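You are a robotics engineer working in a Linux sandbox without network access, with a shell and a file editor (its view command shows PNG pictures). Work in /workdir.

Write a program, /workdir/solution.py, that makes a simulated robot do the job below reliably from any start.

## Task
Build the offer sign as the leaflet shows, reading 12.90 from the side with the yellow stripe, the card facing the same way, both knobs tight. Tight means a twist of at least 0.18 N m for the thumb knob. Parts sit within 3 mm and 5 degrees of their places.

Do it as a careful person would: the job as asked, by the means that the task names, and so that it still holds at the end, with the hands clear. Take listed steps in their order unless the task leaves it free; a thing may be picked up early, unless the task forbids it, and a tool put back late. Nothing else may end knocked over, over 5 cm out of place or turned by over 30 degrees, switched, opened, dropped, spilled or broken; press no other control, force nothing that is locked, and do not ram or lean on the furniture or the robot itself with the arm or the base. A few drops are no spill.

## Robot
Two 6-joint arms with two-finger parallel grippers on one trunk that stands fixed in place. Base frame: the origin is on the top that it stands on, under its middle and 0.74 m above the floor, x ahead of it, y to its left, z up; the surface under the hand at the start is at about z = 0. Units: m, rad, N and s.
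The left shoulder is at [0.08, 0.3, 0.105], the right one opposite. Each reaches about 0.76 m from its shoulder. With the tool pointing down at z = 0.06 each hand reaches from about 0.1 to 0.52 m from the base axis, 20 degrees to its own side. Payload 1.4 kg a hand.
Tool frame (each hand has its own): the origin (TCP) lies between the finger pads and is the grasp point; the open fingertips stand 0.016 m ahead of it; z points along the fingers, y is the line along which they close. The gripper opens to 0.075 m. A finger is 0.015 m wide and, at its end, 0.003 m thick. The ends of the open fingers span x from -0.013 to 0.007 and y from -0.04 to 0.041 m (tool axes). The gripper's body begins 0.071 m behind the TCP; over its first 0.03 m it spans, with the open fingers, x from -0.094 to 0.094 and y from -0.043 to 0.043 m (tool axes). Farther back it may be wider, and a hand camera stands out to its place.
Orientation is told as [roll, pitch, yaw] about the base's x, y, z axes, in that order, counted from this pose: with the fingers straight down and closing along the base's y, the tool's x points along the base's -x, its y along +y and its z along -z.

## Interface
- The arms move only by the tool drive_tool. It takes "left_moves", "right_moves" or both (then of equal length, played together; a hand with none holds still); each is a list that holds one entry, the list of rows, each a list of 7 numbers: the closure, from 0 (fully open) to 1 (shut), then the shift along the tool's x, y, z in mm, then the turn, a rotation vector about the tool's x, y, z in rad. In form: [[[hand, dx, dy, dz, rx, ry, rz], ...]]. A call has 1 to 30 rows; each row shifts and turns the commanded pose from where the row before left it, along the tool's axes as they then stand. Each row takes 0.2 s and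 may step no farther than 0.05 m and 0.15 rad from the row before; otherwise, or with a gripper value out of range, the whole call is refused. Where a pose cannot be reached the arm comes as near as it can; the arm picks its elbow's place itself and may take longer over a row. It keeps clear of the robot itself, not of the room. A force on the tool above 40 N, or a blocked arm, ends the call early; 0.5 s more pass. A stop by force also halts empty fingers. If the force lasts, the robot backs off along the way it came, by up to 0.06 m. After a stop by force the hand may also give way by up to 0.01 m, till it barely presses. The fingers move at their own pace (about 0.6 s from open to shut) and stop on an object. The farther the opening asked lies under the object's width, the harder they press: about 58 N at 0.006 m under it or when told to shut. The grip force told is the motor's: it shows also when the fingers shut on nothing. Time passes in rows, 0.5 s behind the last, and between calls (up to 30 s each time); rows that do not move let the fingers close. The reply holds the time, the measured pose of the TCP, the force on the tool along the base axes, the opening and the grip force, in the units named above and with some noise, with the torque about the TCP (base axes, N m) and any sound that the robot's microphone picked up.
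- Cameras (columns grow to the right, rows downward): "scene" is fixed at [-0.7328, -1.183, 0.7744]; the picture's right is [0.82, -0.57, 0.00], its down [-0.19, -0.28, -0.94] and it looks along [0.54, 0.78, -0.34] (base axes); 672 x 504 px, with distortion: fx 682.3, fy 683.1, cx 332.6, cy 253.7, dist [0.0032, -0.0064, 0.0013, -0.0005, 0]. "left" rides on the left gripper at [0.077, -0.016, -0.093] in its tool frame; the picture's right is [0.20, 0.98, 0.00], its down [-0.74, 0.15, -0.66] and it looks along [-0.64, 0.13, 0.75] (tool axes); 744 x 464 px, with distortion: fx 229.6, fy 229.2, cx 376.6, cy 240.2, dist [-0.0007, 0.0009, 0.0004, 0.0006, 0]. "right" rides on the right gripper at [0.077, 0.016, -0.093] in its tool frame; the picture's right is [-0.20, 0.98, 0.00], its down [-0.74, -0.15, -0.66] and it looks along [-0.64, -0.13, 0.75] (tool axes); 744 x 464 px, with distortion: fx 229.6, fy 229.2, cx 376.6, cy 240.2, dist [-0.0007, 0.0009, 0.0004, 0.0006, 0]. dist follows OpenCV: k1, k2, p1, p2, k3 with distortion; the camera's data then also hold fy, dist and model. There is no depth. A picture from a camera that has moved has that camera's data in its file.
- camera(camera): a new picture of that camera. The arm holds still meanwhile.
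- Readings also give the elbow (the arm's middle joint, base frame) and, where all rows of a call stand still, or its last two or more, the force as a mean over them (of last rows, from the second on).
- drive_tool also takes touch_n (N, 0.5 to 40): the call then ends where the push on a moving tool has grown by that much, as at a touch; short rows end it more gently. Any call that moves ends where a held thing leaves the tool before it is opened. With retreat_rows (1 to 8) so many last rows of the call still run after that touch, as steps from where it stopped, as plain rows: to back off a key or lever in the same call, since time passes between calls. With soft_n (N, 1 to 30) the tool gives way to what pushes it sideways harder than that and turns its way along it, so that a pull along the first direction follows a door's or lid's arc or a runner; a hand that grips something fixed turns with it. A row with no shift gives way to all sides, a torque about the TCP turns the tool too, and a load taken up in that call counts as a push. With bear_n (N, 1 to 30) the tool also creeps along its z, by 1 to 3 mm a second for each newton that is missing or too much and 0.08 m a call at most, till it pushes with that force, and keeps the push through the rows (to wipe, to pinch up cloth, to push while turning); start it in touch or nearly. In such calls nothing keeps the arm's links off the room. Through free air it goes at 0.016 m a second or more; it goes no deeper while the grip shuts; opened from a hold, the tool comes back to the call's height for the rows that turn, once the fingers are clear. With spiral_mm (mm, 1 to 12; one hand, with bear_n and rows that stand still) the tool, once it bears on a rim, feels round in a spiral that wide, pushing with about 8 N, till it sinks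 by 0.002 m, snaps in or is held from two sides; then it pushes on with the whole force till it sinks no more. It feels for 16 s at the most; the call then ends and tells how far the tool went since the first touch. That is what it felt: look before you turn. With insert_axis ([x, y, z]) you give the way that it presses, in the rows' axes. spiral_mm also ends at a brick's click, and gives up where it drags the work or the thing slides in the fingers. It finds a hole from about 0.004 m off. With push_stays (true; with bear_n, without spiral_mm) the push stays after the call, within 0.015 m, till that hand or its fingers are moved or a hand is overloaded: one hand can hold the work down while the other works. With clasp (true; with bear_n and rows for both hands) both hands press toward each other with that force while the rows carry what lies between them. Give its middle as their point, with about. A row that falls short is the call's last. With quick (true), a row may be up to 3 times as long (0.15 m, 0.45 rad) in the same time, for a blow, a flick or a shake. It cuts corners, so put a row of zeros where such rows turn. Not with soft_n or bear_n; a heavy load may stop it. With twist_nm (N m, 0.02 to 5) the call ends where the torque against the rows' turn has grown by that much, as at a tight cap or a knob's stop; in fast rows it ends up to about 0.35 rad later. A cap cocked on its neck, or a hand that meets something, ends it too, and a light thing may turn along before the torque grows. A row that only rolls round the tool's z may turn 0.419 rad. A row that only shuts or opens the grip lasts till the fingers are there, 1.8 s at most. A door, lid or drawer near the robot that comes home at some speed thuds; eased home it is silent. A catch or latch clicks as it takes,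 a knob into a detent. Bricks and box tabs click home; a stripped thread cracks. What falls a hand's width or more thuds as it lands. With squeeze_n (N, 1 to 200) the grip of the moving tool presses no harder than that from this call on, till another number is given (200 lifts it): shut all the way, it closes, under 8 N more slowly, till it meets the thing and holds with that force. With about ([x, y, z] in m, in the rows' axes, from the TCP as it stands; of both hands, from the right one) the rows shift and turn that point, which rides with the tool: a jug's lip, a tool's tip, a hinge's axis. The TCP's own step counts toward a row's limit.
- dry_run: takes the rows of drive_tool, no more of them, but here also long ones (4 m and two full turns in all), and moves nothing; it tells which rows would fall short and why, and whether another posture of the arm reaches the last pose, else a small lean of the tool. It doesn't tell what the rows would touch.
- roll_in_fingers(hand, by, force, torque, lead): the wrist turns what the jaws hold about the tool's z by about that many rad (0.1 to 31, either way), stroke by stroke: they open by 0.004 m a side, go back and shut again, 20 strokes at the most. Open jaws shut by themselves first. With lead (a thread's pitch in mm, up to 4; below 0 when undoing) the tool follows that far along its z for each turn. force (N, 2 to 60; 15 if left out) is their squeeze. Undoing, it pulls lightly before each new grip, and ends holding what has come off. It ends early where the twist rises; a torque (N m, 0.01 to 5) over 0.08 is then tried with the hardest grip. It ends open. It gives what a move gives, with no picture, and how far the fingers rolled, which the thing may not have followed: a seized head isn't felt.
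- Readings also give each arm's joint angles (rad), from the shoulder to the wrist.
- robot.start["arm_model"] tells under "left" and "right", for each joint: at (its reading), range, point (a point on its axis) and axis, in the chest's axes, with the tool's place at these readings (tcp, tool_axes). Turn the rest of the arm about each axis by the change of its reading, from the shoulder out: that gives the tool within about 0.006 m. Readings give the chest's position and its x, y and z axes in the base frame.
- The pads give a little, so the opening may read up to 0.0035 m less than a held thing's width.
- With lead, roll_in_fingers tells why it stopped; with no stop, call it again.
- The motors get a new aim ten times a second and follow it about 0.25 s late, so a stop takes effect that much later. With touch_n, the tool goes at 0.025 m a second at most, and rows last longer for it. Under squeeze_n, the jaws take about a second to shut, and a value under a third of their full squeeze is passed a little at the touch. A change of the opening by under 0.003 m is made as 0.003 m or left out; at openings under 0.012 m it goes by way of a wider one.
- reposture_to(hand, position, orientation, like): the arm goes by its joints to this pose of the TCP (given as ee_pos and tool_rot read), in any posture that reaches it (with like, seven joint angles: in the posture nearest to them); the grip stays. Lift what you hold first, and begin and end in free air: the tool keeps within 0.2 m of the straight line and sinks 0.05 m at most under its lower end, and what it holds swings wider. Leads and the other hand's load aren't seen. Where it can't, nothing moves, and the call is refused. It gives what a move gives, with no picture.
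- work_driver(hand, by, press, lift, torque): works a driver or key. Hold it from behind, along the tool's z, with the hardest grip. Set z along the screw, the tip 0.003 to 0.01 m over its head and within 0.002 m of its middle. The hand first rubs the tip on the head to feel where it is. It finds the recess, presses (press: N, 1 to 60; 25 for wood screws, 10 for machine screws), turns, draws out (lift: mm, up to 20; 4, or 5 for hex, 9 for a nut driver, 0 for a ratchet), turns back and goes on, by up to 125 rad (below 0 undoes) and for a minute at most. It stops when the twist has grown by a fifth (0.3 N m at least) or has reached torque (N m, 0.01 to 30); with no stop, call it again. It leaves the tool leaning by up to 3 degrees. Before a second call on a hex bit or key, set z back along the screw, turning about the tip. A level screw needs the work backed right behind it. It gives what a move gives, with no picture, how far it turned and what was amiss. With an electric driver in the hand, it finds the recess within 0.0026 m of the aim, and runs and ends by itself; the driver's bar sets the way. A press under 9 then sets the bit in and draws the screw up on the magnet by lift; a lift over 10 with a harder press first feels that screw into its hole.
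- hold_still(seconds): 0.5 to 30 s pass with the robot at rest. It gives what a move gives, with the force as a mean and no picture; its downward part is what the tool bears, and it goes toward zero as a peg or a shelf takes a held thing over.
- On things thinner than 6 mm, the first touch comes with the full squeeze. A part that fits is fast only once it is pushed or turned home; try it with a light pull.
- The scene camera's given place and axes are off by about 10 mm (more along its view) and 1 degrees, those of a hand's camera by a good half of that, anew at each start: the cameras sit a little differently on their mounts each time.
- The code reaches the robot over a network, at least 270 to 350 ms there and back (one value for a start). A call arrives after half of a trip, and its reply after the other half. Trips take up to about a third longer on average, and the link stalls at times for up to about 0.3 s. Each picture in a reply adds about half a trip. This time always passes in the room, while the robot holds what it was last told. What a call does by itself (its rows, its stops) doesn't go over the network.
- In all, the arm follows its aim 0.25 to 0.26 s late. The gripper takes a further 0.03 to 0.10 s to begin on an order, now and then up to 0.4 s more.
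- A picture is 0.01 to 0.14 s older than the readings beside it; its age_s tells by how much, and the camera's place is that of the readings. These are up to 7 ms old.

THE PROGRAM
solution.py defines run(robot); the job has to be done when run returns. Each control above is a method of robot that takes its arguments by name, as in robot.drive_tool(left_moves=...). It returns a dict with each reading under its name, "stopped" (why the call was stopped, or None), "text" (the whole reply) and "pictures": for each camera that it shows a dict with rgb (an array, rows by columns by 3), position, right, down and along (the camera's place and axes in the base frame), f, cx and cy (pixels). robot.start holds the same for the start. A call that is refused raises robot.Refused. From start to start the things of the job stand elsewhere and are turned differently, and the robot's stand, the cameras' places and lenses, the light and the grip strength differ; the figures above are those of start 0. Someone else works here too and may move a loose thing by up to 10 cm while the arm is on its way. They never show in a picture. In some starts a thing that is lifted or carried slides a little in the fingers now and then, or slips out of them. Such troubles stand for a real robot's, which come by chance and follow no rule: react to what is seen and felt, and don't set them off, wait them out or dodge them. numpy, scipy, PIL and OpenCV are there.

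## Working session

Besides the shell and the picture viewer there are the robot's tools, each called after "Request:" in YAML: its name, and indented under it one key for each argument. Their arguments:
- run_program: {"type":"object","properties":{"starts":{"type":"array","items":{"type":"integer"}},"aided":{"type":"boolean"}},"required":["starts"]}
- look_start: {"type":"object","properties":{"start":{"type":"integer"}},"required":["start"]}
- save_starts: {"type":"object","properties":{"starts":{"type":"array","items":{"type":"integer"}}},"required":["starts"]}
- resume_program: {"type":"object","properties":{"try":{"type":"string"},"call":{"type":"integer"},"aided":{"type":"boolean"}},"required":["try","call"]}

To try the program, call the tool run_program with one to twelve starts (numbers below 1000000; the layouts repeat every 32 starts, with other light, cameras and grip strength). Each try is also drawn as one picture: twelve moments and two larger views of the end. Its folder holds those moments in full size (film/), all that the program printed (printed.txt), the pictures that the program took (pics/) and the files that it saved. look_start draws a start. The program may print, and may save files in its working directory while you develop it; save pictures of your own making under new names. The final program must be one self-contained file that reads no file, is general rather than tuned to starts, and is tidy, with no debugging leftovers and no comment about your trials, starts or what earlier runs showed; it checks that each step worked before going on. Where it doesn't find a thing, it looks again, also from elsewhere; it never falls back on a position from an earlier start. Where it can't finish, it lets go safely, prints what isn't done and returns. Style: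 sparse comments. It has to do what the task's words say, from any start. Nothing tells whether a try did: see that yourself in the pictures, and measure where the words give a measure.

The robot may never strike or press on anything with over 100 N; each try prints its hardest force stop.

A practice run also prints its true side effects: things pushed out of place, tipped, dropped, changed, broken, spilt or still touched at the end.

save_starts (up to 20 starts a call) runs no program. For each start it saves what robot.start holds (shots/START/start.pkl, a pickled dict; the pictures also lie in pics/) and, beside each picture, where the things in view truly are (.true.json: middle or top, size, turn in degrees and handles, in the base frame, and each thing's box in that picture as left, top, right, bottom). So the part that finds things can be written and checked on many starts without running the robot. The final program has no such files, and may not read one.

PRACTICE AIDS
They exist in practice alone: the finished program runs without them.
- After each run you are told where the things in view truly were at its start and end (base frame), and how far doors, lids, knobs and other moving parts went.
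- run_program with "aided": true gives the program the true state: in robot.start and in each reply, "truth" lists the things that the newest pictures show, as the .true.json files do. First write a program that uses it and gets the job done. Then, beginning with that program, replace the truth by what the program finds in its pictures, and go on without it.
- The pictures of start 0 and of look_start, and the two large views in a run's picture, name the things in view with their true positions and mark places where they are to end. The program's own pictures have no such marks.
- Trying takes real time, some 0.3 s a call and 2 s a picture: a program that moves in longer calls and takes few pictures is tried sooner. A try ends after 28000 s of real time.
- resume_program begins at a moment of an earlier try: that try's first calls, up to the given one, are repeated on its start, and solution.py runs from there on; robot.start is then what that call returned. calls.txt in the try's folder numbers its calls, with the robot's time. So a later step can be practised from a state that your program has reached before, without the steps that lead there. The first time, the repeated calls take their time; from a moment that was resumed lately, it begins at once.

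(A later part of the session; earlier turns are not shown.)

```bash
cd /workdir; cat > /tmp/t.py <<'E'
import sys;sys.path.insert(0,'tools')
from fit0 import *
import fit0
L=pickle.load(open('runs/005_start1/log.pkl','rb'))
P=[(a,r['pictures'][a]) for k,a,r in L if k=='cam'][6:]
masks={h:hmask([p['rgb'] for a,p in P if a==h]) for h in SIDE}
Ts,th,D,Hs,Q,ql=pickle.load(open('/tmp/res3.pkl','rb'));S=shapes(D)
for h in SIDE:
    H=np.zeros((5,5));g=np.zeros(5);rs=[]
    for i,(a_,p) in enumerate(P):
        if a_!=h or ql[i]<.65: continue
        img=p['rgb'].astype(np.float32)
        X=samples(Ts[i],th,S,masks[h]);W,u,n=X[:,3:6],X[:,6:8],X[:,8:10];d,w0=match(img,u,n,2,1.4)
        w=w0/(1+(d/.6)**2)**2;a=jac(Ts[i],W,n);Jc=-np.c_[a,np.cross(W-Ts[i][:3,3],a)]
        x=(u-C0)/K;r2=(x*x).sum(1)
        J=np.c_[n*x,n,(n*x).sum(1)*r2]
        Hc=Jc.T@(Jc*w[:,None]);B=Jc.T@(J*w[:,None]);Hi=np.linalg.inv(Hc)
        H+=J.T@(J*w[:,None])-B.T@Hi@B;g+=J.T@(w*d)-B.T@Hi@(Jc.T@(w*d));rs.append(np.median(abs(d[w0>0])))
    print(h,'dfx dfy dcx dcy k1px',np.linalg.solve(H,g),np.sqrt(np.diag(np.linalg.inv(H)))*.3,np.mean(rs))
C=[];last=None
for k,a,r in L:
    if k=='move': last=ik(a[0],a[1],a[2])
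    if k=='cam': C.append(last)
C=C[6:]
def design(h,i):
    q=Q[i];Pp,A,T=chain(h,q);Tc=T@frame(CAMP[h],CAMR[h]);c=Tc[:3,3]
    tw=lambda p,a:np.r_[np.cross(a,c-p),a]
    Jq=np.array([tw(Pp[j],A[j]) for j in range(6)]).T;tau=torque(h,q)
    F={}
    F['off']=(Jq,.03);F['eye']=(np.array([np.r_[T[:3,k],0,0,0]*.5 for k in range(3)]+[tw(c,T[:3,k]) for k in range(3)]).T,.01)
    F['comp']=(Jq*tau,.01);F['gback']=(Jq*np.tanh(tau/.03),.01);F['lback']=(Jq*np.tanh((C[i]-q)/.005),.01)
    F['gain']=(Jq*(q-[0,.2,1.6,1,0,0]),.02);F['sin1']=(np.c_[Jq*np.sin(q),Jq*np.cos(q)],.02);F['sin2']=(np.c_[Jq*np.sin(2*q),Jq*np.cos(2*q)],.01)
    F['base']=(np.array([np.r_[np.eye(3)[k],0,0,0]*.5 for k in range(3)]+[tw(Pp[0],np.eye(3)[k]) for k in range(2)]).T,.01)
    F['len']=(np.array([np.r_[unit(Pp[k+1]-Pp[k]),0,0,0] for k in range(4)]).T,.003)
    F['twist']=(np.array([tw(Pp[k],unit(Pp[k+1]-Pp[k])) for k in range(4)]+[tw(Pp[k],np.cross(A[1],unit(Pp[k+1]-Pp[k]))) for k in (1,2)]).T,.01)
    F['basecomp']=(np.array([tw(Pp[0]-[0,0,.1],A[1])*tau[1]]).T,.003)
    return F,between(Tc,Ts[i])
for h in SIDE:
    I=[i for i in range(len(P)) if P[i][0]==h and ql[i]>.65];DD=[design(h,i) for i in I]
    def cv(keys,show=False):
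        W=np.diag(1/np.array([.001]*3+[.004]*3))
        A=[np.hstack([F[k][0]*F[k][1] for k in keys]) for F,y in DD];Y=[y for F,y in DD]
        H=sum(a.T@W@W@a for a in A)+np.eye(A[0].shape[1]);g=sum(a.T@W@W@y for a,y in zip(A,Y))
        E=np.array([y-a@np.linalg.solve(H-a.T@W@W@a,g-a.T@W@W@y) for a,y in zip(A,Y)])
        if show:
            x=np.linalg.solve(H,g);o=0
            for k in keys: n=DD[0][0][k][0].shape[1];print('   ',k,(x[o:o+n]*DD[0][0][k][1]*1000).round(1));o+=n
        return (np.sqrt((E**2).mean(0))*1000).round(1)
    keys=['off','eye'];print(h,cv(keys))
    for it in range(5):
        c=[(np.sum((cv(keys+[k])/[1,1,1,4,4,4])**2),k) for k in DD[0][0] if k not in keys];k=min(c)[1];keys.append(k);print(k,cv(keys))
    cv(keys,True)
E
time python3 /tmp/t.py
```

```text
left dfx dfy dcx dcy k1px [ 0.1307  0.0286 -0.0548  0.0294  0.0131] [0.0272 0.0282 0.017  0.0367 0.0088] 0.20030474849045277
right dfx dfy dcx dcy k1px [ 0.0343 -0.1497 -0.1398 -0.143   0.0004] [0.0246 0.0276 0.0171 0.0355 0.0095] 0.19459496231542694
left [2.3 2.3 1.9 5.  5.6 5.3]
base [0.9 0.7 0.6 3.5 4.5 4. ]
lback [0.8 0.5 0.5 2.6 3.6 2.2]
comp [0.7 0.4 0.5 1.5 2.8 1.9]
gback [0.7 0.4 0.5 1.5 2.5 1.7]
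gain [0.7 0.4 0.5 1.3 2.4 1.6]
    off [ 2.2  3.2 -6.6 31.3 -9.8  8. ]
    eye [ -2.2 -11.8   1.2   0.5  -1.8   2.1]
    base [ 16.5   2.1  -5.8   1.2 -14.1]
    lback [-3.4 -1.1 -0.4 -1.  -1.4 -2.3]
    comp [ 0.   0.7  1.9  2.9 -0.4  0.2]
    gback [ 0.   0.4 -0.7  3.2  0.   4.6]
    gain [-0.6  2.8  1.7 -1.5 -7.5  0.9]
right [ 2.   2.2  1.7 12.4 10.3  5.5]
base [0.8 0.6 0.5 4.  3.8 3.9]
lback [0.6 0.5 0.5 2.5 2.6 2.2]
comp [0.5 0.4 0.5 1.8 1.8 1.9]
basecomp [0.5 0.4 0.5 1.8 1.8 1.9]
gain [0.5 0.4 0.5 1.8 1.8 1.9]
    off [-1.5 20.9 -3.2 34.3 -0.3 17.1]
    eye [-7.8 -5.3  4.7  3.7 -0.1 -0.9]
    base [ 19.7   2.3  -5.   -4.  -35.2]
    lback [-3.7 -1.4 -0.4 -1.  -2.3 -2.6]
    comp [0.  0.9 2.3 5.5 2.3 0.1]
    basecomp [0.4]
    gain [ 0.8  2.   0.3  0.4 -6.4 -0.4]
real	0m2.585s
user	0m2.473s
sys	0m0.289s
```

```bash
cd /workdir; cat tools/lib0.py > solution.py; cat >> solution.py <<'E'
def run(robot):
    b=Bot(robot);rng=np.random.default_rng(0)
    b.zero('left',[0.36,0.3,0.2],rpy(0,-0.4,0))
    b.zero('right',[0.36,-0.3,0.2],rpy(0,-0.4,0))
    q=ik('left',*b.cmd['left'])
    for amp,n in ((0.004,22),(-0.004,26),(0.002,30)):
        for k in range(n):
            q=q+amp*np.array([0.5,1,1,1.3,1.3,1.5]);b.path('left',[fk('left',q)],0)
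            if k%8==7: b.last=robot.hold_still(seconds=2);LOG.append(('move',('left',*b.cmd['left'],0,'hold'),b.last))
    LOG.append(('mark',None,{}))
    b.go('right',[0.3,-0.1,0.25],rpy(0,-0.6,0.7))
    X=np.array([0.27,-0.13,0.33])
    for k in range(8):
        q=ik('right',[0.3,-0.1,0.25],rpy(0,-0.6,0.7));q[5]=[-1.9,-1.2,-0.4,0.4,1.2,1.9,1.57,0][k]
        if k>5: q[3]-=0.7
        b.movej('right',q,0 if k%2==0 else 0.7)
        p,R=b.cmd['right'];X=p+R@[-0.02,0,-0.08]
        best=None
        for it in range(3000):
            Rl=Rz(-0.8)@Ry(-rng.uniform(0,1.5))@Rx(rng.uniform(-0.9,0.9))@Rz(rng.uniform(-1.9,1.9))@R0
            d=np.array([(rng.choice([160,600])-376.6)/229.5,(130-240)/229.5,1]);d/=np.linalg.norm(d)
            pl=X-Rl@CAMR['left']@d*0.28-Rl@CAMP['left'];ql=ik('left',pl,Rl)
            if ok(ql,0.08) and pl[2]>0.24 and pl[1]>0.07 and (pl+HAND@Rl.T)[:,1].min()>0.06 and pl[0]>0.22 and clear('left',ql,[],0.2):
                c=np.abs(ql-ik('left',*b.cmd['left'])).sum()
                if best is None or c<best[0]: best=(c,ql)
        if best: b.movej('left',best[1]);b.cam('left')
    b.go('left',[0.36,0.3,0.25],rpy(0,-0.5,0))
    b.go('right',[0.25,-0.2,0.2],rpy(0,-0.4,0.5),1)
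    b.go('right',[0.17,-0.14,0.1],rpy(0,0,0.5),1)
    b.line('right',[0.17,-0.14,0.0],touch_n=5);print(b.last['text'])
    b.line('right',b.cmd['right'][0]+[0,0,0.012])
    b.cam('right')
    for k in range(14):
        r=b.line('right',b.cmd['right'][0]+[0.004,0,0]);print(r['right_ee_pos'],r['right_force'])
    r=b.cam('right')
    b.line('right',b.cmd['right'][0]+[-0.03,0,0.05])
    r=b.cam('scene');print([t for t in r['truth'] if 'base' in t['name']])
    save()
E
```

```text
(no output)
```

Request:
run_program:
  starts: [1,33]
  aided: true

```text
start 1: the program ran to its end; ended at 174 s after 130 calls; force stops 0; side effects: none; picture: runs/006_start1/film.png
truly, at the start (base frame, m): tile rail middle [0.493, 0.174, 0.007], turned 86.0 degrees; card rail middle [0.317, 0.245, 0.01], turned -54.0 degrees; top rail middle [0.435, 0.208, 0.006], turned -86.0 degrees; sign post middle [0.425, -0.038, 0.091], turned -87.0 degrees; sign post middle [0.429, -0.098, 0.091], turned -87.0 degrees; offer card middle [0.471, -0.066, 0.043], turned -87.0 degrees; figure one tile middle [0.267, -0.393, 0.025], turned -148.0 degrees; figure two tile middle [0.353, -0.216, 0.025], turned -6.0 degrees; decimal point tile middle [0.239, -0.23, 0.025], turned -120.0 degrees; figure nine tile middle [0.425, -0.326, 0.025], turned -134.0 degrees; figure zero tile middle [0.395, -0.381, 0.025], turned 13.0 degrees; thumb knob middle [0.154, 0.312, 0.01], turned -22.0 degrees; thumb knob middle [0.083, 0.077, 0.01], turned 121.0 degrees; figure three tile middle [0.315, -0.4, 0.025], turned -86.0 degrees; figure six tile middle [0.235, -0.33, 0.025], turned -92.0 degrees; offer sign leaflet middle [0.618, -0.289, 0.133], turned -88.0 degrees
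truly, at the end (base frame, m): tile rail middle [0.493, 0.174, 0.007], turned 86.0 degrees; card rail middle [0.317, 0.245, 0.01], turned -54.0 degrees; top rail middle [0.435, 0.208, 0.006], turned -86.0 degrees; sign post middle [0.425, -0.038, 0.091], turned -87.0 degrees; sign post middle [0.429, -0.098, 0.091], turned -87.0 degrees; figure one tile middle [0.267, -0.393, 0.025], turned -148.0 degrees; figure two tile middle [0.353, -0.216, 0.025], turned -6.0 degrees; decimal point tile middle [0.239, -0.23, 0.025], turned -120.0 degrees; figure nine tile middle [0.425, -0.326, 0.025], turned -134.0 degrees; figure zero tile middle [0.395, -0.381, 0.025], turned 13.0 degrees; thumb knob middle [0.154, 0.312, 0.01], turned -22.0 degrees; thumb knob middle [0.083, 0.077, 0.01], turned 121.0 degrees; sign base middle [0.25, -0.05, 0.018], turned -90.0 degrees; figure six tile middle [0.235, -0.33, 0.025], turned -92.0 degrees; post holder middle [0.447, -0.067, 0.012], turned -87.0 degrees; figure three tile middle [0.315, -0.4, 0.025], turned -86.0 degrees
113 stopped in row 4 (right hand): the force on the tool changed by as much as was asked; the commanded pose now lies on the row's line, as far along as the tool got []
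clock: 155.0
left_ee_pos: [0.3658, 0.2933, 0.2521]
left_tool_rot: [-0.018, -0.522, 0.007]
left_force: [-0.6, -0.7, 0.8]
left_wrist_torque: [0.0, 0.01, -0.03]
left_finger_gap: 0.0749
left_finger_force: 0.1
left_joint angles: [0.016, -0.079, 0.0, 1.421, 1.278, 1.564, 0.019]
left_elbow: [0.059, 0.2999, 0.3678]
right_ee_pos: [0.1676, -0.1367, 0.0196]
right_tool_rot: [0.016, -0.002, 0.499]
right_force: [0.2, 0.8, 3.8]
right_wrist_torque: [-0.03, -0.07, 0.03]
right_finger_gap: 0.0
right_finger_force: 37.8
right_joint angles: [0.89, -0.054, 0.0, 2.311, 0.878, 1.557, 0.391]
right_elbow: [0.0639, -0.2961, 0.369]
right joints allow a turn about the tool's z of: [1.745, -2.618]
chest position: [-0.0, -0.0, 0.105]
chest axes: [[1.0, 0.0, 0.0], [0.0, 1.0, 0.0], [0.0, 0.0, 1.0]]
stopped in row 4 (right hand): the force on the tool changed by as much as was asked; the commanded pose now lies on the row's line, as far along as the tool got
[0.1675, -0.1385, 0.0258] [-1.1, 0.6, -2.3]
[0.1713, -0.1379, 0.0273] [-2.1, -0.1, -1.9]
[0.1745, -0.138, 0.0282] [-1.8, -1.0, -0.6]
[0.1796, -0.1378, 0.03] [-2.8, -1.9, -1.0]
[0.1839, -0.1375, 0.0296] [-2.8, -1.9, 0.0]
[0.1878, -0.1369, 0.0301] [-3.8, -1.3, -2.0]
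[0.191, -0.1381, 0.0303] [-3.8, -1.7, -1.4]
[0.1917, -0.1383, 0.0305] [-4.3, -1.7, -1.3]
[0.1924, -0.1396, 0.0306] [-5.6, -1.0, -1.3]
[0.1933, -0.1405, 0.0304] [-6.7, -1.4, -1.6]
[0.1938, -0.1407, 0.0304] [-6.8, -0.7, -1.6]
[0.1939, -0.1409, 0.0304] [-7.4, -1.3, -1.3]
[0.1944, -0.1412, 0.0304] [-7.5, -0.4, -0.8]
[0.1948, -0.1417, 0.0305] [-9.8, -1.3, 0.1]
[{'name': 'sign base', 'centre': [0.25, -0.05, 0.018], 'size': [0.26, 0.096, 0.036], 'yaw': -90.0, 'tilt': 0, 'foot_top_z': [0.0, 0.036]}]

start 33: the program ran to its end; ended at 163 s after 130 calls; force stops 0; side effects: none; picture: runs/006_start33/film.png
truly, at the start (base frame, m): tile rail middle [0.493, 0.174, 0.007], turned 86.0 degrees; card rail middle [0.317, 0.245, 0.01], turned -54.0 degrees; top rail middle [0.435, 0.208, 0.006], turned -86.0 degrees; sign post middle [0.425, -0.038, 0.091], turned -87.0 degrees; sign post middle [0.429, -0.098, 0.091], turned -87.0 degrees; offer card middle [0.471, -0.066, 0.043], turned -87.0 degrees; figure one tile middle [0.267, -0.393, 0.025], turned -148.0 degrees; figure two tile middle [0.353, -0.216, 0.025], turned -6.0 degrees; decimal point tile middle [0.239, -0.23, 0.025], turned -120.0 degrees; figure nine tile middle [0.425, -0.326, 0.025], turned -134.0 degrees; figure zero tile middle [0.395, -0.381, 0.025], turned 13.0 degrees; thumb knob middle [0.154, 0.312, 0.01], turned -22.0 degrees; thumb knob middle [0.083, 0.077, 0.01], turned 121.0 degrees; figure three tile middle [0.315, -0.4, 0.025], turned -86.0 degrees; figure six tile middle [0.235, -0.33, 0.025], turned -92.0 degrees; offer sign leaflet middle [0.618, -0.289, 0.133], turned -88.0 degrees
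truly, at the end (base frame, m): tile rail middle [0.493, 0.174, 0.007], turned 86.0 degrees; card rail middle [0.317, 0.245, 0.01], turned -54.0 degrees; top rail middle [0.435, 0.208, 0.006], turned -86.0 degrees; sign post middle [0.425, -0.038, 0.091], turned -87.0 degrees; sign post middle [0.429, -0.098, 0.091], turned -87.0 degrees; offer card middle [0.471, -0.066, 0.043], turned -87.0 degrees; figure one tile middle [0.267, -0.393, 0.025], turned -148.0 degrees; figure two tile middle [0.353, -0.216, 0.025], turned -6.0 degrees; decimal point tile middle [0.239, -0.23, 0.025], turned -120.0 degrees; figure nine tile middle [0.425, -0.326, 0.025], turned -134.0 degrees; figure zero tile middle [0.395, -0.381, 0.025], turned 13.0 degrees; thumb knob middle [0.154, 0.312, 0.01], turned -22.0 degrees; thumb knob middle [0.083, 0.077, 0.01], turned 121.0 degrees; sign base middle [0.25, -0.05, 0.018], turned -90.0 degrees; figure six tile middle [0.235, -0.33, 0.025], turned -92.0 degrees; post holder middle [0.447, -0.067, 0.012], turned -87.0 degrees
113 stopped in row 4 (right hand): the force on the tool changed by as much as was asked; the commanded pose now lies on the row's line, as far along as the tool got []
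clock: 145.2
left_ee_pos: [0.3647, 0.2959, 0.2535]
left_tool_rot: [-0.016, -0.52, 0.002]
left_force: [0.5, 0.0, -0.4]
left_wrist_torque: [0.0, 0.0, 0.0]
left_finger_gap: 0.075
left_finger_force: 0.1
left_joint angles: [0.007, -0.077, 0.0, 1.412, 1.288, 1.559, 0.007]
left_elbow: [0.0601, 0.2999, 0.3681]
right_ee_pos: [0.1678, -0.1369, 0.0198]
right_tool_rot: [0.012, 0.002, 0.503]
right_force: [0.3, 0.2, 4.2]
right_wrist_torque: [-0.02, -0.01, 0.04]
right_finger_gap: 0.0
right_finger_force: 41.5
right_joint angles: [0.89, -0.049, 0.0, 2.306, 0.881, 1.559, 0.387]
right_elbow: [0.0639, -0.2941, 0.369]
right joints allow a turn about the tool's z of: [1.745, -2.618]
chest position: [0.0001, 0.0001, 0.1049]
chest axes: [[1.0, 0.0, 0.0], [0.0, 1.0, 0.0], [0.0, 0.0, 1.0]]
stopped in row 4 (right hand): the force on the tool changed by as much as was asked; the commanded pose now lies on the row's line, as far along as the tool got
[0.1672, -0.1404, 0.025] [-1.8, 0.4, -1.9]
[0.1722, -0.1389, 0.0278] [-1.7, 0.0, -2.0]
[0.1754, -0.1386, 0.0288] [-1.9, -0.9, -1.7]
[0.1811, -0.1368, 0.0317] [-3.0, -2.5, -0.5]
[0.1846, -0.1373, 0.0318] [-4.2, -2.4, -0.5]
[0.1887, -0.1384, 0.0313] [-3.4, -1.4, -0.9]
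[0.1913, -0.1389, 0.0314] [-4.2, -1.7, -0.6]
[0.1919, -0.1408, 0.0313] [-5.0, -1.0, -0.2]
[0.1927, -0.1435, 0.0315] [-4.9, -2.0, -1.3]
[0.1932, -0.1455, 0.0313] [-4.9, -0.9, -1.8]
[0.1939, -0.1466, 0.0315] [-6.3, -1.5, -0.8]
[0.1942, -0.147, 0.0321] [-6.9, -2.8, -1.2]
[0.2095, -0.1407, 0.0326] [-5.1, 0.0, -0.7]
[0.2098, -0.1408, 0.0328] [-6.1, -0.7, 0.5]
[{'name': 'sign base', 'centre': [0.25, -0.05, 0.018], 'size': [0.26, 0.096, 0.036], 'yaw': -90.0, 'tilt': 0, 'foot_top_z': [0.0, 0.036]}]
```

```bash
cd /workdir; ls runs
```

```text
002_start1
004_start1
005_start1
006_start1
006_start33
```

```bash
cd /workdir; stat -c '%y %n' runs/006_*/pics/000_left.png runs/006_*/log.pkl runs/006_*/film.png; cat > /tmp/t.py <<'E'
import sys;sys.path.insert(0,'tools')
from fit0 import *
from mont import mont
L=pickle.load(open('runs/006_start1/log.pkl','rb'))
n=0;A=[]
for k,a,r in L:
    if k=='mark':break
    if k=='move':
        qc=ik('left',a[1],a[2]);qm=ik('left',*pose(r,'left'));n+=1
        from lib0 import joints
        A.append(np.r_[qc,qm,np.array(r['left_force']),r['left_wrist_torque']])
A=np.array(A)
im=np.full((600,1500,3),255,np.uint8)
for j in range(6):
    ox,oy=j%3*500,j//3*300
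    for i,a in enumerate(A):
        cv2.circle(im,(ox+10+i*5,int(oy+280-(a[j]-A[:,j].min()+.02)*1500)),1,(0,0,0),-1);cv2.circle(im,(ox+10+i*5,int(oy+280-(a[6+j]-A[:,j].min()+.02)*1500)),2,(0,0,255),-1)
cv2.imwrite('view/b.png',im)
# stiffness from reported force
for run in('006_start1','006_start33'):
  L=pickle.load(open(f'runs/{run}/log.pkl','rb'));X=[];Y=[]
  for k,a,r in L:
    if k=='move' and a[0]=='left':
        qc=ik('left',a[1],a[2]);qm=ik('left',*pose(r,'left'));P,Ax,T=chain('left',qm)
        J=np.array([np.r_[np.cross(Ax[j],T[:3,3]-P[j]),Ax[j]] for j in range(6)])
        X.append(qm-qc);Y.append(J@np.r_[r['left_force'],r['left_wrist_torque']])
  X=np.array(X);Y=np.array(Y);print([np.polyfit(X[:,j],Y[:,j],1).round(2) for j in range(6)])
L=pickle.load(open('runs/006_start1/log.pkl','rb'))
P=[r['pictures'][a]['rgb'] for k,a,r in L if k=='cam' and a=='left']
mont([(255*(p[::-1,::-1,::-1]/255.)**.6).astype(np.uint8) for p in P[:6]],'view/a.png',3,0.85)
E
python3 /tmp/t.py
```

```text
1970-01-01 00:00:00.000000000 +0000 runs/006_start1/pics/000_left.png
1970-01-01 00:00:00.000000000 +0000 runs/006_start33/pics/000_left.png
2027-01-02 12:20:59.471354110 +0000 runs/006_start1/log.pkl
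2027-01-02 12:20:51.695353782 +0000 runs/006_start33/log.pkl
1970-01-01 00:00:00.000000000 +0000 runs/006_start1/film.png
1970-01-01 00:00:00.000000000 +0000 runs/006_start33/film.png
[array([22.02, -0.04]), array([24.83,  0.09]), array([28.54,  0.01]), array([2.52, 0.05]), array([ 6.94, -0.01]), array([2.48, 0.01])]
[array([25.43, -0.01]), array([24.39,  0.01]), array([26.3 , -0.06]), array([ 3.7 , -0.03]), array([8.33, 0.  ]), array([2., 0.])]
```

View /workdir/view/a.png

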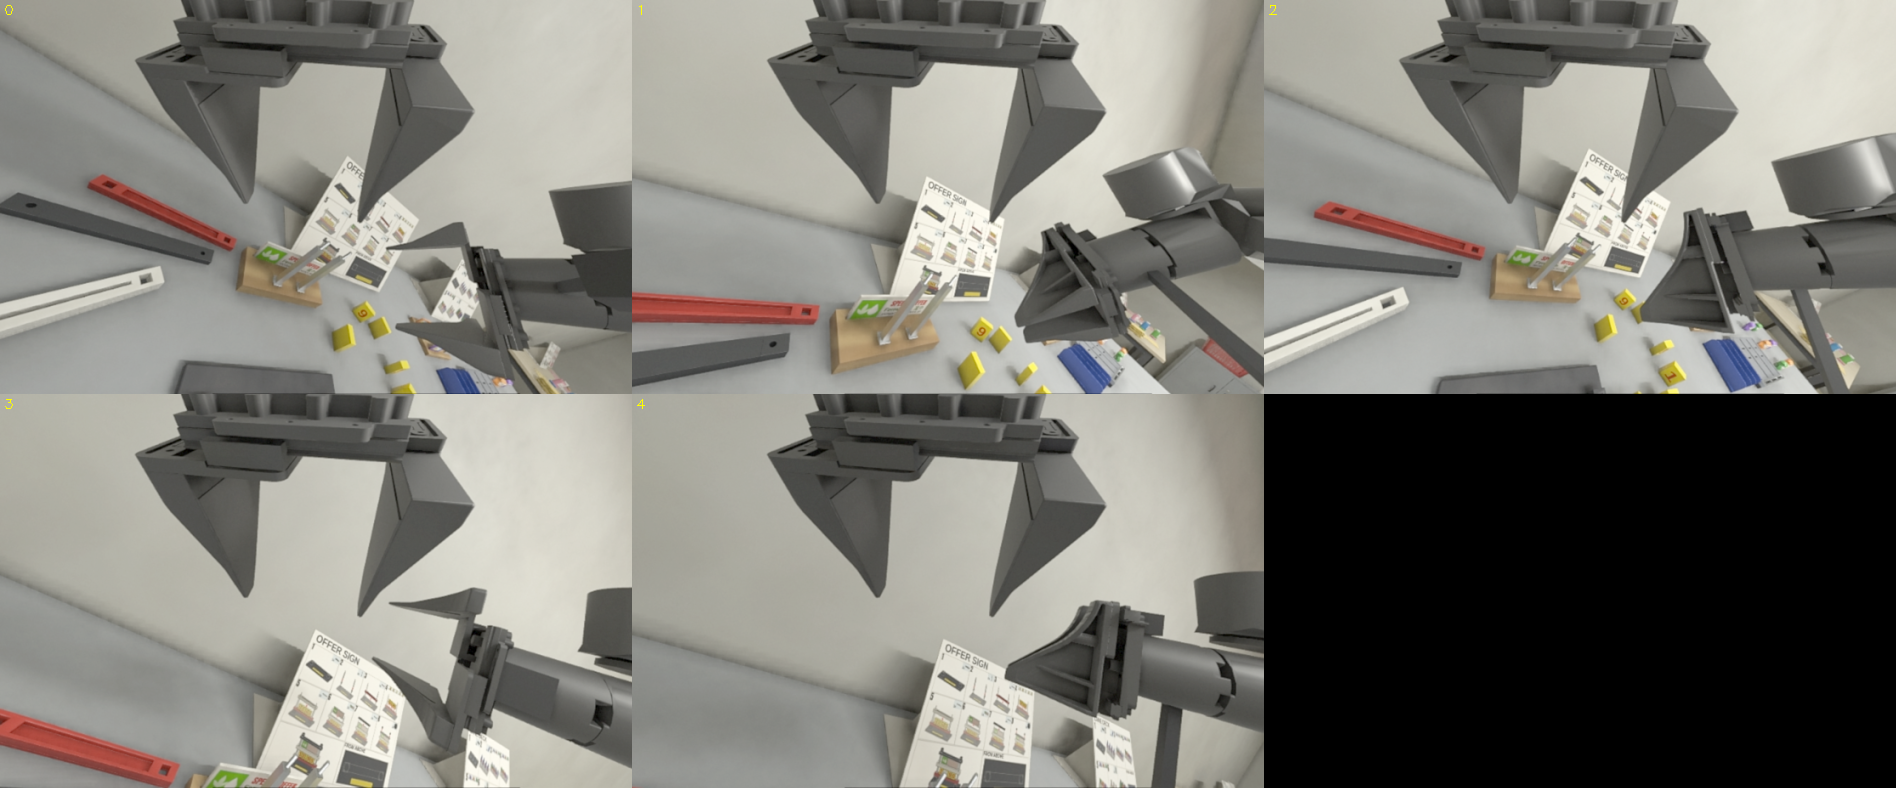

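View /workdir/view/b.png

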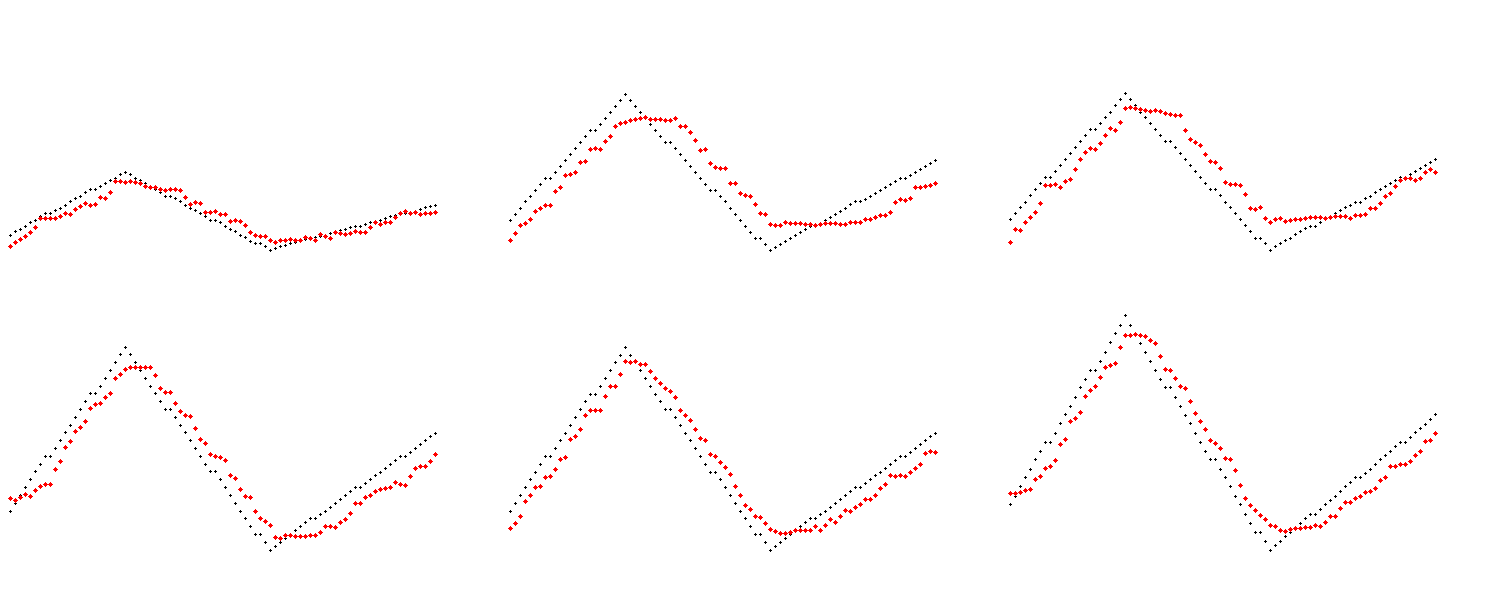

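```bash
cd /workdir; cat > /tmp/t.py <<'E'
import sys;sys.path.insert(0,'tools')
from fit0 import *
from mont import mont
for run in('006_start1','006_start33'):
  L=pickle.load(open(f'runs/{run}/log.pkl','rb'));X=[];Y=[]
  M=[(a,r) for k,a,r in L if k=='move'][-15:-1]
  off=None
  for a,r in M:
        pm,Rm=pose(r,'right');qm=ik('right',pm,Rm);P,Ax,T=chain('right',qm)
        if off is None: off=np.array([0,0,0.0185])
        qc=ik('right',a[1]+off*0,a[2])
        J=np.array([np.r_[np.cross(Ax[j],T[:3,3]-P[j]),Ax[j]] for j in range(6)])
        X.append(qm-qc);Y.append(J@np.r_[r['right_force'],r['right_wrist_torque']])
  X=np.array(X);Y=np.array(Y)
  if run.endswith('t1'): print(np.c_[X*1000,Y][::2].round(2))
  print([np.polyfit(X[5:,j],Y[5:,j],1).round(2) for j in range(6)])
L=pickle.load(open('runs/006_start1/log.pkl','rb'))
L5=pickle.load(open('runs/005_start1/log.pkl','rb'))
P5=[(a,r['pictures'][a]) for k,a,r in L5 if k=='cam'][6:]
Ts,th,D,Hs,Q,ql=pickle.load(open('/tmp/res3.pkl','rb'));S=shapes(D)
mask=hmask([p['rgb'] for a,p in P5 if a=='left'])
xr=fitkin('right',[Q[i] for i in range(43,79)],[Ts[i] for i in range(43,79)]);xl=fitkin('left',[Q[i] for i in range(35)],[Ts[i] for i in range(35)])
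out=[];last=None
for k,a,r in L:
    if k=='move': last=r
    if k=='cam' and a=='left':
        p=r['pictures'][a];img=p['rgb'].astype(np.float32)
        T=coarse(img,model('left',readq('left',p),xl),th,S,mask,0.05);T=refine(img,T,th,S,mask,(8,6,6,4,4,3,2))[0]
        q=ik('right',*pose(last,'right'));Tt=model('right',q,xr)@inv(frame(xr[6:9],exp_rot(xr[9:12]))@frame(CAMP['right'],CAMR['right']))
        g=last['right_finger_gap']/2
        im=cv2.resize((255*(p['rgb'][...,::-1]/255.)**.6).astype(np.uint8),None,fx=3,fy=3,interpolation=cv2.INTER_CUBIC)
        def ln(Pts,c):
            u=(pix(apply(inv(T)@Tt,np.array(Pts)))+.5)*3-.5;cv2.polylines(im,[u.astype(np.int32)],True,c,1,cv2.LINE_AA)
        for s in(-1,1):
            ln([[.007,s*g,.016],[-.004,s*g,.015],[-.05,s*g,-.045],[-.09,s*g,-.065],[.007,s*g,-.065]],(0,255,0))
        for z in(-.071,-.095): ln([[.007,.043,z],[-.094,.043,z],[-.094,-.043,z],[.007,-.043,z]],(0,0,255))
        an=np.arange(24)*np.pi/12
        for z in(-.1,-.15,-.19): ln(np.c_[-.044+.029*np.cos(an),.029*np.sin(an),z+0*an],(255,0,0))
        ln([CAMP['right'],[-.015,0,-.12]],(0,255,255))
        out.append(im[::-1,::-1][420:1392,1130:2232].copy())
mont([out[i] for i in(1,2,3,4)],'view/a.png',2,0.7)
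E
python3 /tmp/t.py
```

```text
[[  9.76   9.95  18.41 -12.53  -2.17 -11.72   0.23   0.35   0.44  -0.11   0.19  -0.05]
 [ 12.86  -8.88  23.38 -12.14  -1.26 -15.85   0.12   0.22   0.74   0.41   0.08  -0.06]
 [  9.27 -13.69  20.89 -12.12  -1.78 -14.25   0.17   0.22   1.09   0.76   0.16  -0.03]
 [  7.97 -17.61  22.43  -8.49   0.87 -12.97   0.34   0.54   1.57   0.86   0.22  -0.06]
 [ 14.37 -18.3   27.01   9.03  12.78 -17.41   0.75   0.52   1.74   0.98   0.52  -0.1 ]
 [ 16.15 -11.03  28.15  28.73  30.96 -21.05   0.92   0.7    2.1    1.19   0.68  -0.18]
 [ 22.62 -12.26  36.    42.67  47.25 -27.35   1.09   0.59   2.08   1.31   0.77  -0.19]]
[array([59.06, -0.13]), array([11.7 ,  0.78]), array([53.69,  0.45]), array([14.51,  0.91]), array([10.8 ,  0.29]), array([8.05, 0.05])]
[array([42.42,  0.18]), array([62.14,  1.56]), array([69.97, -0.09]), array([11.22,  0.79]), array([6.81, 0.36]), array([ 1.28, -0.07])]
```

View /workdir/view/a.png

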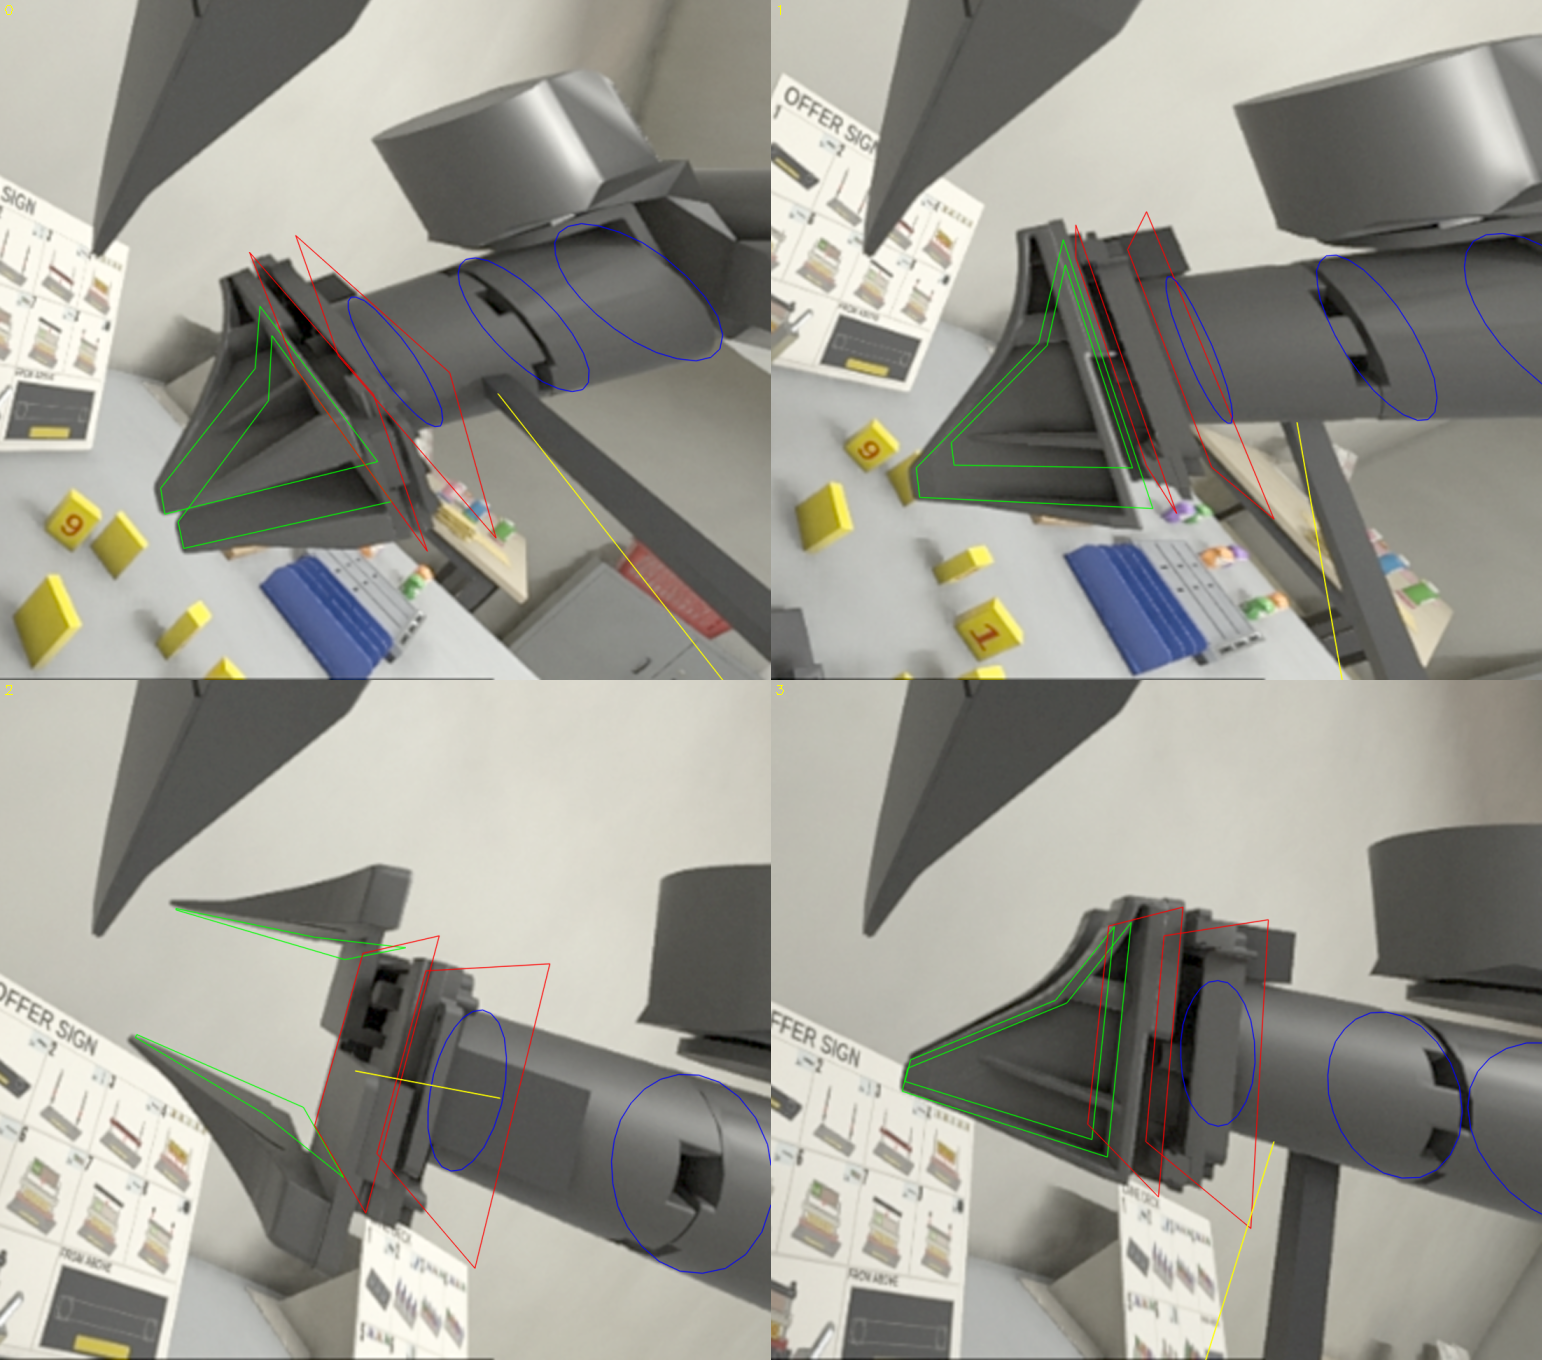

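```bash
cd /workdir; cat > tools/fingerfit.py <<'E'
import sys;sys.path.insert(0,'tools')
from fit0 import *
from mont import mont
F0=dict(xf=.007,t0=.0025,z0=.015,t1=.007,z1=-.013,t2=.0245,z2=-.052,t3=.0245,za=-.062,zb=-.0705,q0x=-.0035,q0z=.0145,q1x=-.05,q1z=-.045,zr=-.0705,xr=-.0655,ya=.0245,yb=.0245,zp=-.064,xp=.007,yp=-.032,za2=-.062)
def edges(f,gap,s):
    f=type('F',(),f);E=[];g=gap/2
    def add(a,b,out,k,move=1): 
        m=lambda p:[p[0],s*k*(p[1]+g*move),p[2]]
        E.append(np.r_[m(a),m(b),out[0],s*k*out[1],out[2]])
    for k in(-1,1):
        P=[(f.xf,f.t0,f.z0),(f.xf,f.t1,f.z1),(f.xf,f.t2,f.z2),(f.xf,f.t3,f.za if k<0 else f.zb)]
        for a,b in zip(P,P[1:]): add(a,b,(0,1,0),k)
        if k>0 or gap>.05: add((f.q0x,0,f.q0z),(f.q1x,0,f.q1z),(0,-1,0),k)
        elif gap<.025: add((f.xf,0,.014),(f.xf,0,-.05),(0,-1,0),k)
        if k>0: add((f.xf,0,.0158),(f.q0x,0,f.q0z),(0,-1,0),k)
    if gap>.05:
        add((f.xf,f.ya,f.za),(-.03,f.ya,f.za2),(0,1,0),-1)
        add((f.xf,f.yb,f.zb),(-.025,f.yb,f.zb),(0,1,0),1)
        add((f.xp,-.025,f.zp),(f.xp,-.018,f.zp),(0,0,1),1)
        add((0,f.yp,f.zp),(-.022,f.yp,f.zp),(0,-1,0),1)
        add((f.xr,-.03,f.zr),(f.xr,.005,f.zr),(0,0,1),1,0)
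    return np.array(E)
def samp(E,Tc):
    M=inv(Tc);ln=np.linalg.norm(pix(apply(M,E[:,:3]))-pix(apply(M,E[:,3:6])),axis=1);cnt=np.maximum((ln/3).astype(int),3)
    ei=np.repeat(np.arange(len(E)),cnt);t=.08+.84*(np.arange(len(ei))-np.repeat(np.cumsum(cnt)-cnt,cnt)+.5)/cnt[ei]
    W=E[ei,:3]+(E[ei,3:6]-E[ei,:3])*t[:,None];u=pix(apply(M,W));tg=unit(pix(apply(M,W+1e-3*(E[ei,3:6]-E[ei,:3])))-u);n=np.c_[-tg[:,1],tg[:,0]]
    n*=np.sign((n*(pix(apply(M,W+1e-3*E[ei,6:9]))-u)).sum(1))[:,None]
    return ei,t,W,u,n
def smatch(gray,u,n,r):
    s=np.arange(-r-1,r+1.01,.5);m=(u[:,None]+n[:,None]*s[None,:,None]).astype(np.float32)
    p=cv2.remap(gray,m[...,0],m[...,1],cv2.INTER_LINEAR,borderMode=cv2.BORDER_REPLICATE);g=p[:,4:]-p[:,:-4];s=s[2:-2]
    k=(g*(p[:,:-4]<90)).argmax(1).clip(1,len(s)-2);i=np.arange(len(k));a,b,c=g[i,k-1],g[i,k],g[i,k+1]
    return s[k]+np.clip(.25*(a-c)/np.minimum(a-2*b+c,-1e-6),-.5,.5),np.clip((b-10)/30,0,1)
pics=[]
for s in range(32):
    st=pickle.load(open(f'shots/{s}/start.pkl','rb'))
    for h in SIDE: pics.append((h,[(st['pictures'][h]['rgb'],.0749)]))
L=pickle.load(open('runs/005_start1/log.pkl','rb'));ims=[r['pictures'][a]['rgb'] for k,a,r in L if k=='cam']
pics.append(('left',[(ims[i],g) for i,g in enumerate((.0749,.056,.0381,.0189))]*4))
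Tc=[]
for h,l in pics:
    gray=cv2.GaussianBlur(np.minimum(l[0][0].mean(2),110).astype(np.float32),(0,0),1.5);T0=frame(CAMP[h],CAMR[h]);ei,t,W,u,n=samp(edges(F0,.0749,SIDE[h]),T0)
    v=np.arange(-.012,.0121,.0015);d=np.array(list(itertools.product(v,v,v)));U=pix((W[None,::2]-d[:,None]-T0[:3,3])@T0[:3,:3])
    f=lambda U:gray[U[...,1].round().astype(int).clip(0,463),U[...,0].round().astype(int).clip(0,743)]
    Tc.append(shifted(T0,d[(f(U+2.5*n[::2])-f(U-2.5*n[::2])).mean(1).argmax()]))
F=dict(F0);keys=list(F)
for r in(8,6,5,4,3,3,2,2,2):
    H=np.diag([1/(.0002 if k in('xf','z0') else .003)**2 for k in keys])*10;g=H@np.array([F0[k]-F[k] for k in keys]);back=[];Q=[]
    for (h,l),T in zip(pics,Tc):
        pr=np.diag(1/np.array([.003]*3+[.007]*3)**2)*.5;Hc=pr.copy();gc=pr@between(T,frame(CAMP[h],CAMR[h]));B=0
        for rgb,gap in l:
            E=edges(F,gap,SIDE[h]);ei,t,W,u,n=samp(E,T);d,w0=smatch(rgb.mean(2).astype(np.float32),u,n,r);w=w0/(1+(d/(.3*r))**2)**2
            a=jac(T,W,n);Jc=-np.c_[a,np.cross(W-T[:3,3],a)]
            J=np.array([(((lambda dE:dE[:,:3]*(1-t[:,None])+dE[:,3:6]*t[:,None])((edges({**F,k:F[k]+1e-4},gap,SIDE[h])-E)[ei]/1e-4))*a).sum(1) for k in keys]).T
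            Hc+=Jc.T@(Jc*w[:,None]);gc+=Jc.T@(w*d);B=B+Jc.T@(J*w[:,None]);H+=J.T@(J*w[:,None]);g+=J.T@(w*d)
        Q.append(np.median(abs(d[w0>.3])))
        Hi=np.linalg.inv(Hc);H-=B.T@Hi@B;g-=B.T@Hi@gc;back.append((Hi,B,gc))
    x=np.linalg.solve(H,g)
    for k,v in zip(keys,x): F[k]+=v
    Tc=[nudged(T,Hi@(gc-B@x)) for T,(Hi,B,gc) in zip(Tc,back)]
print({k:round(float(v)*1000,2) for k,v in F.items()});print(np.round(Q,2))
for h in SIDE:
    Dd=np.array([between(frame(CAMP[h],CAMR[h]),T) for (h2,l),T in zip(pics,Tc) if h2==h])*1000;print(h,Dd.mean(0).round(1),Dd.std(0).round(1),Dd[1].round(1))
out=[]
for i,j in((64,0),(64,3),(3,0),(20,0)):
    h,l=pics[i];ei,t,W,u,n=samp(edges(F,l[j][1],SIDE[h]),Tc[i]);d,w=smatch(l[j][0].mean(2).astype(np.float32),u,n,2)
    out.append(draw(l[j][0],np.c_[np.zeros((len(u),6)),u],d,w)[360:,320:1240])
mont(out,'view/a.png',2,.8)
E
time python3 tools/fingerfit.py
```

```text
{'xf': 7.03, 't0': 2.31, 'z0': 15.0, 't1': 7.19, 'z1': -12.22, 't2': 22.6, 'z2': -48.98, 't3': 22.55, 'za': -62.11, 'zb': -68.58, 'q0x': -6.86, 'q0z': 14.37, 'q1x': -49.87, 'q1z': -45.14, 'zr': -69.63, 'xr': -65.28, 'ya': 24.06, 'yb': 25.38, 'zp': -63.68, 'xp': 7.28, 'yp': -35.36, 'za2': -62.07}
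[0.21 0.16 0.17 0.11 0.15 0.15 0.1  0.1  0.15 0.11 0.18 0.18 0.1  0.15 0.18 0.13 0.18 0.21 0.1  0.08 0.13 0.11 0.2  0.25 0.17 0.12 0.13 0.58 0.15 0.1  0.14 0.16 0.12
 0.14 0.15 0.14 0.15 0.11 0.16 0.2  0.16 0.19 0.14 0.17 0.14 0.4  0.21 0.11 0.15 0.22 0.16 0.36 0.13 0.16 0.11 0.14 0.1  0.16 0.1  0.1  0.11 0.15 0.21 0.14 0.68]
left [-0.   0.3 -0.  -2.7 -0.1 -2.7] [4.8 4.2 6.2 6.2 4.8 6.4] [-0.6 -5.1  1.3  0.6 -2.1  4.7]
right [-2.2  0.   2.1  1.7 -3.8  4.8] [4.3 3.3 4.8 6.6 6.1 6.1] [-3.4 -2.8  3.2  3.2 -0.8  1.7]
real	0m18.348s
user	0m16.610s
sys	0m0.635s
```

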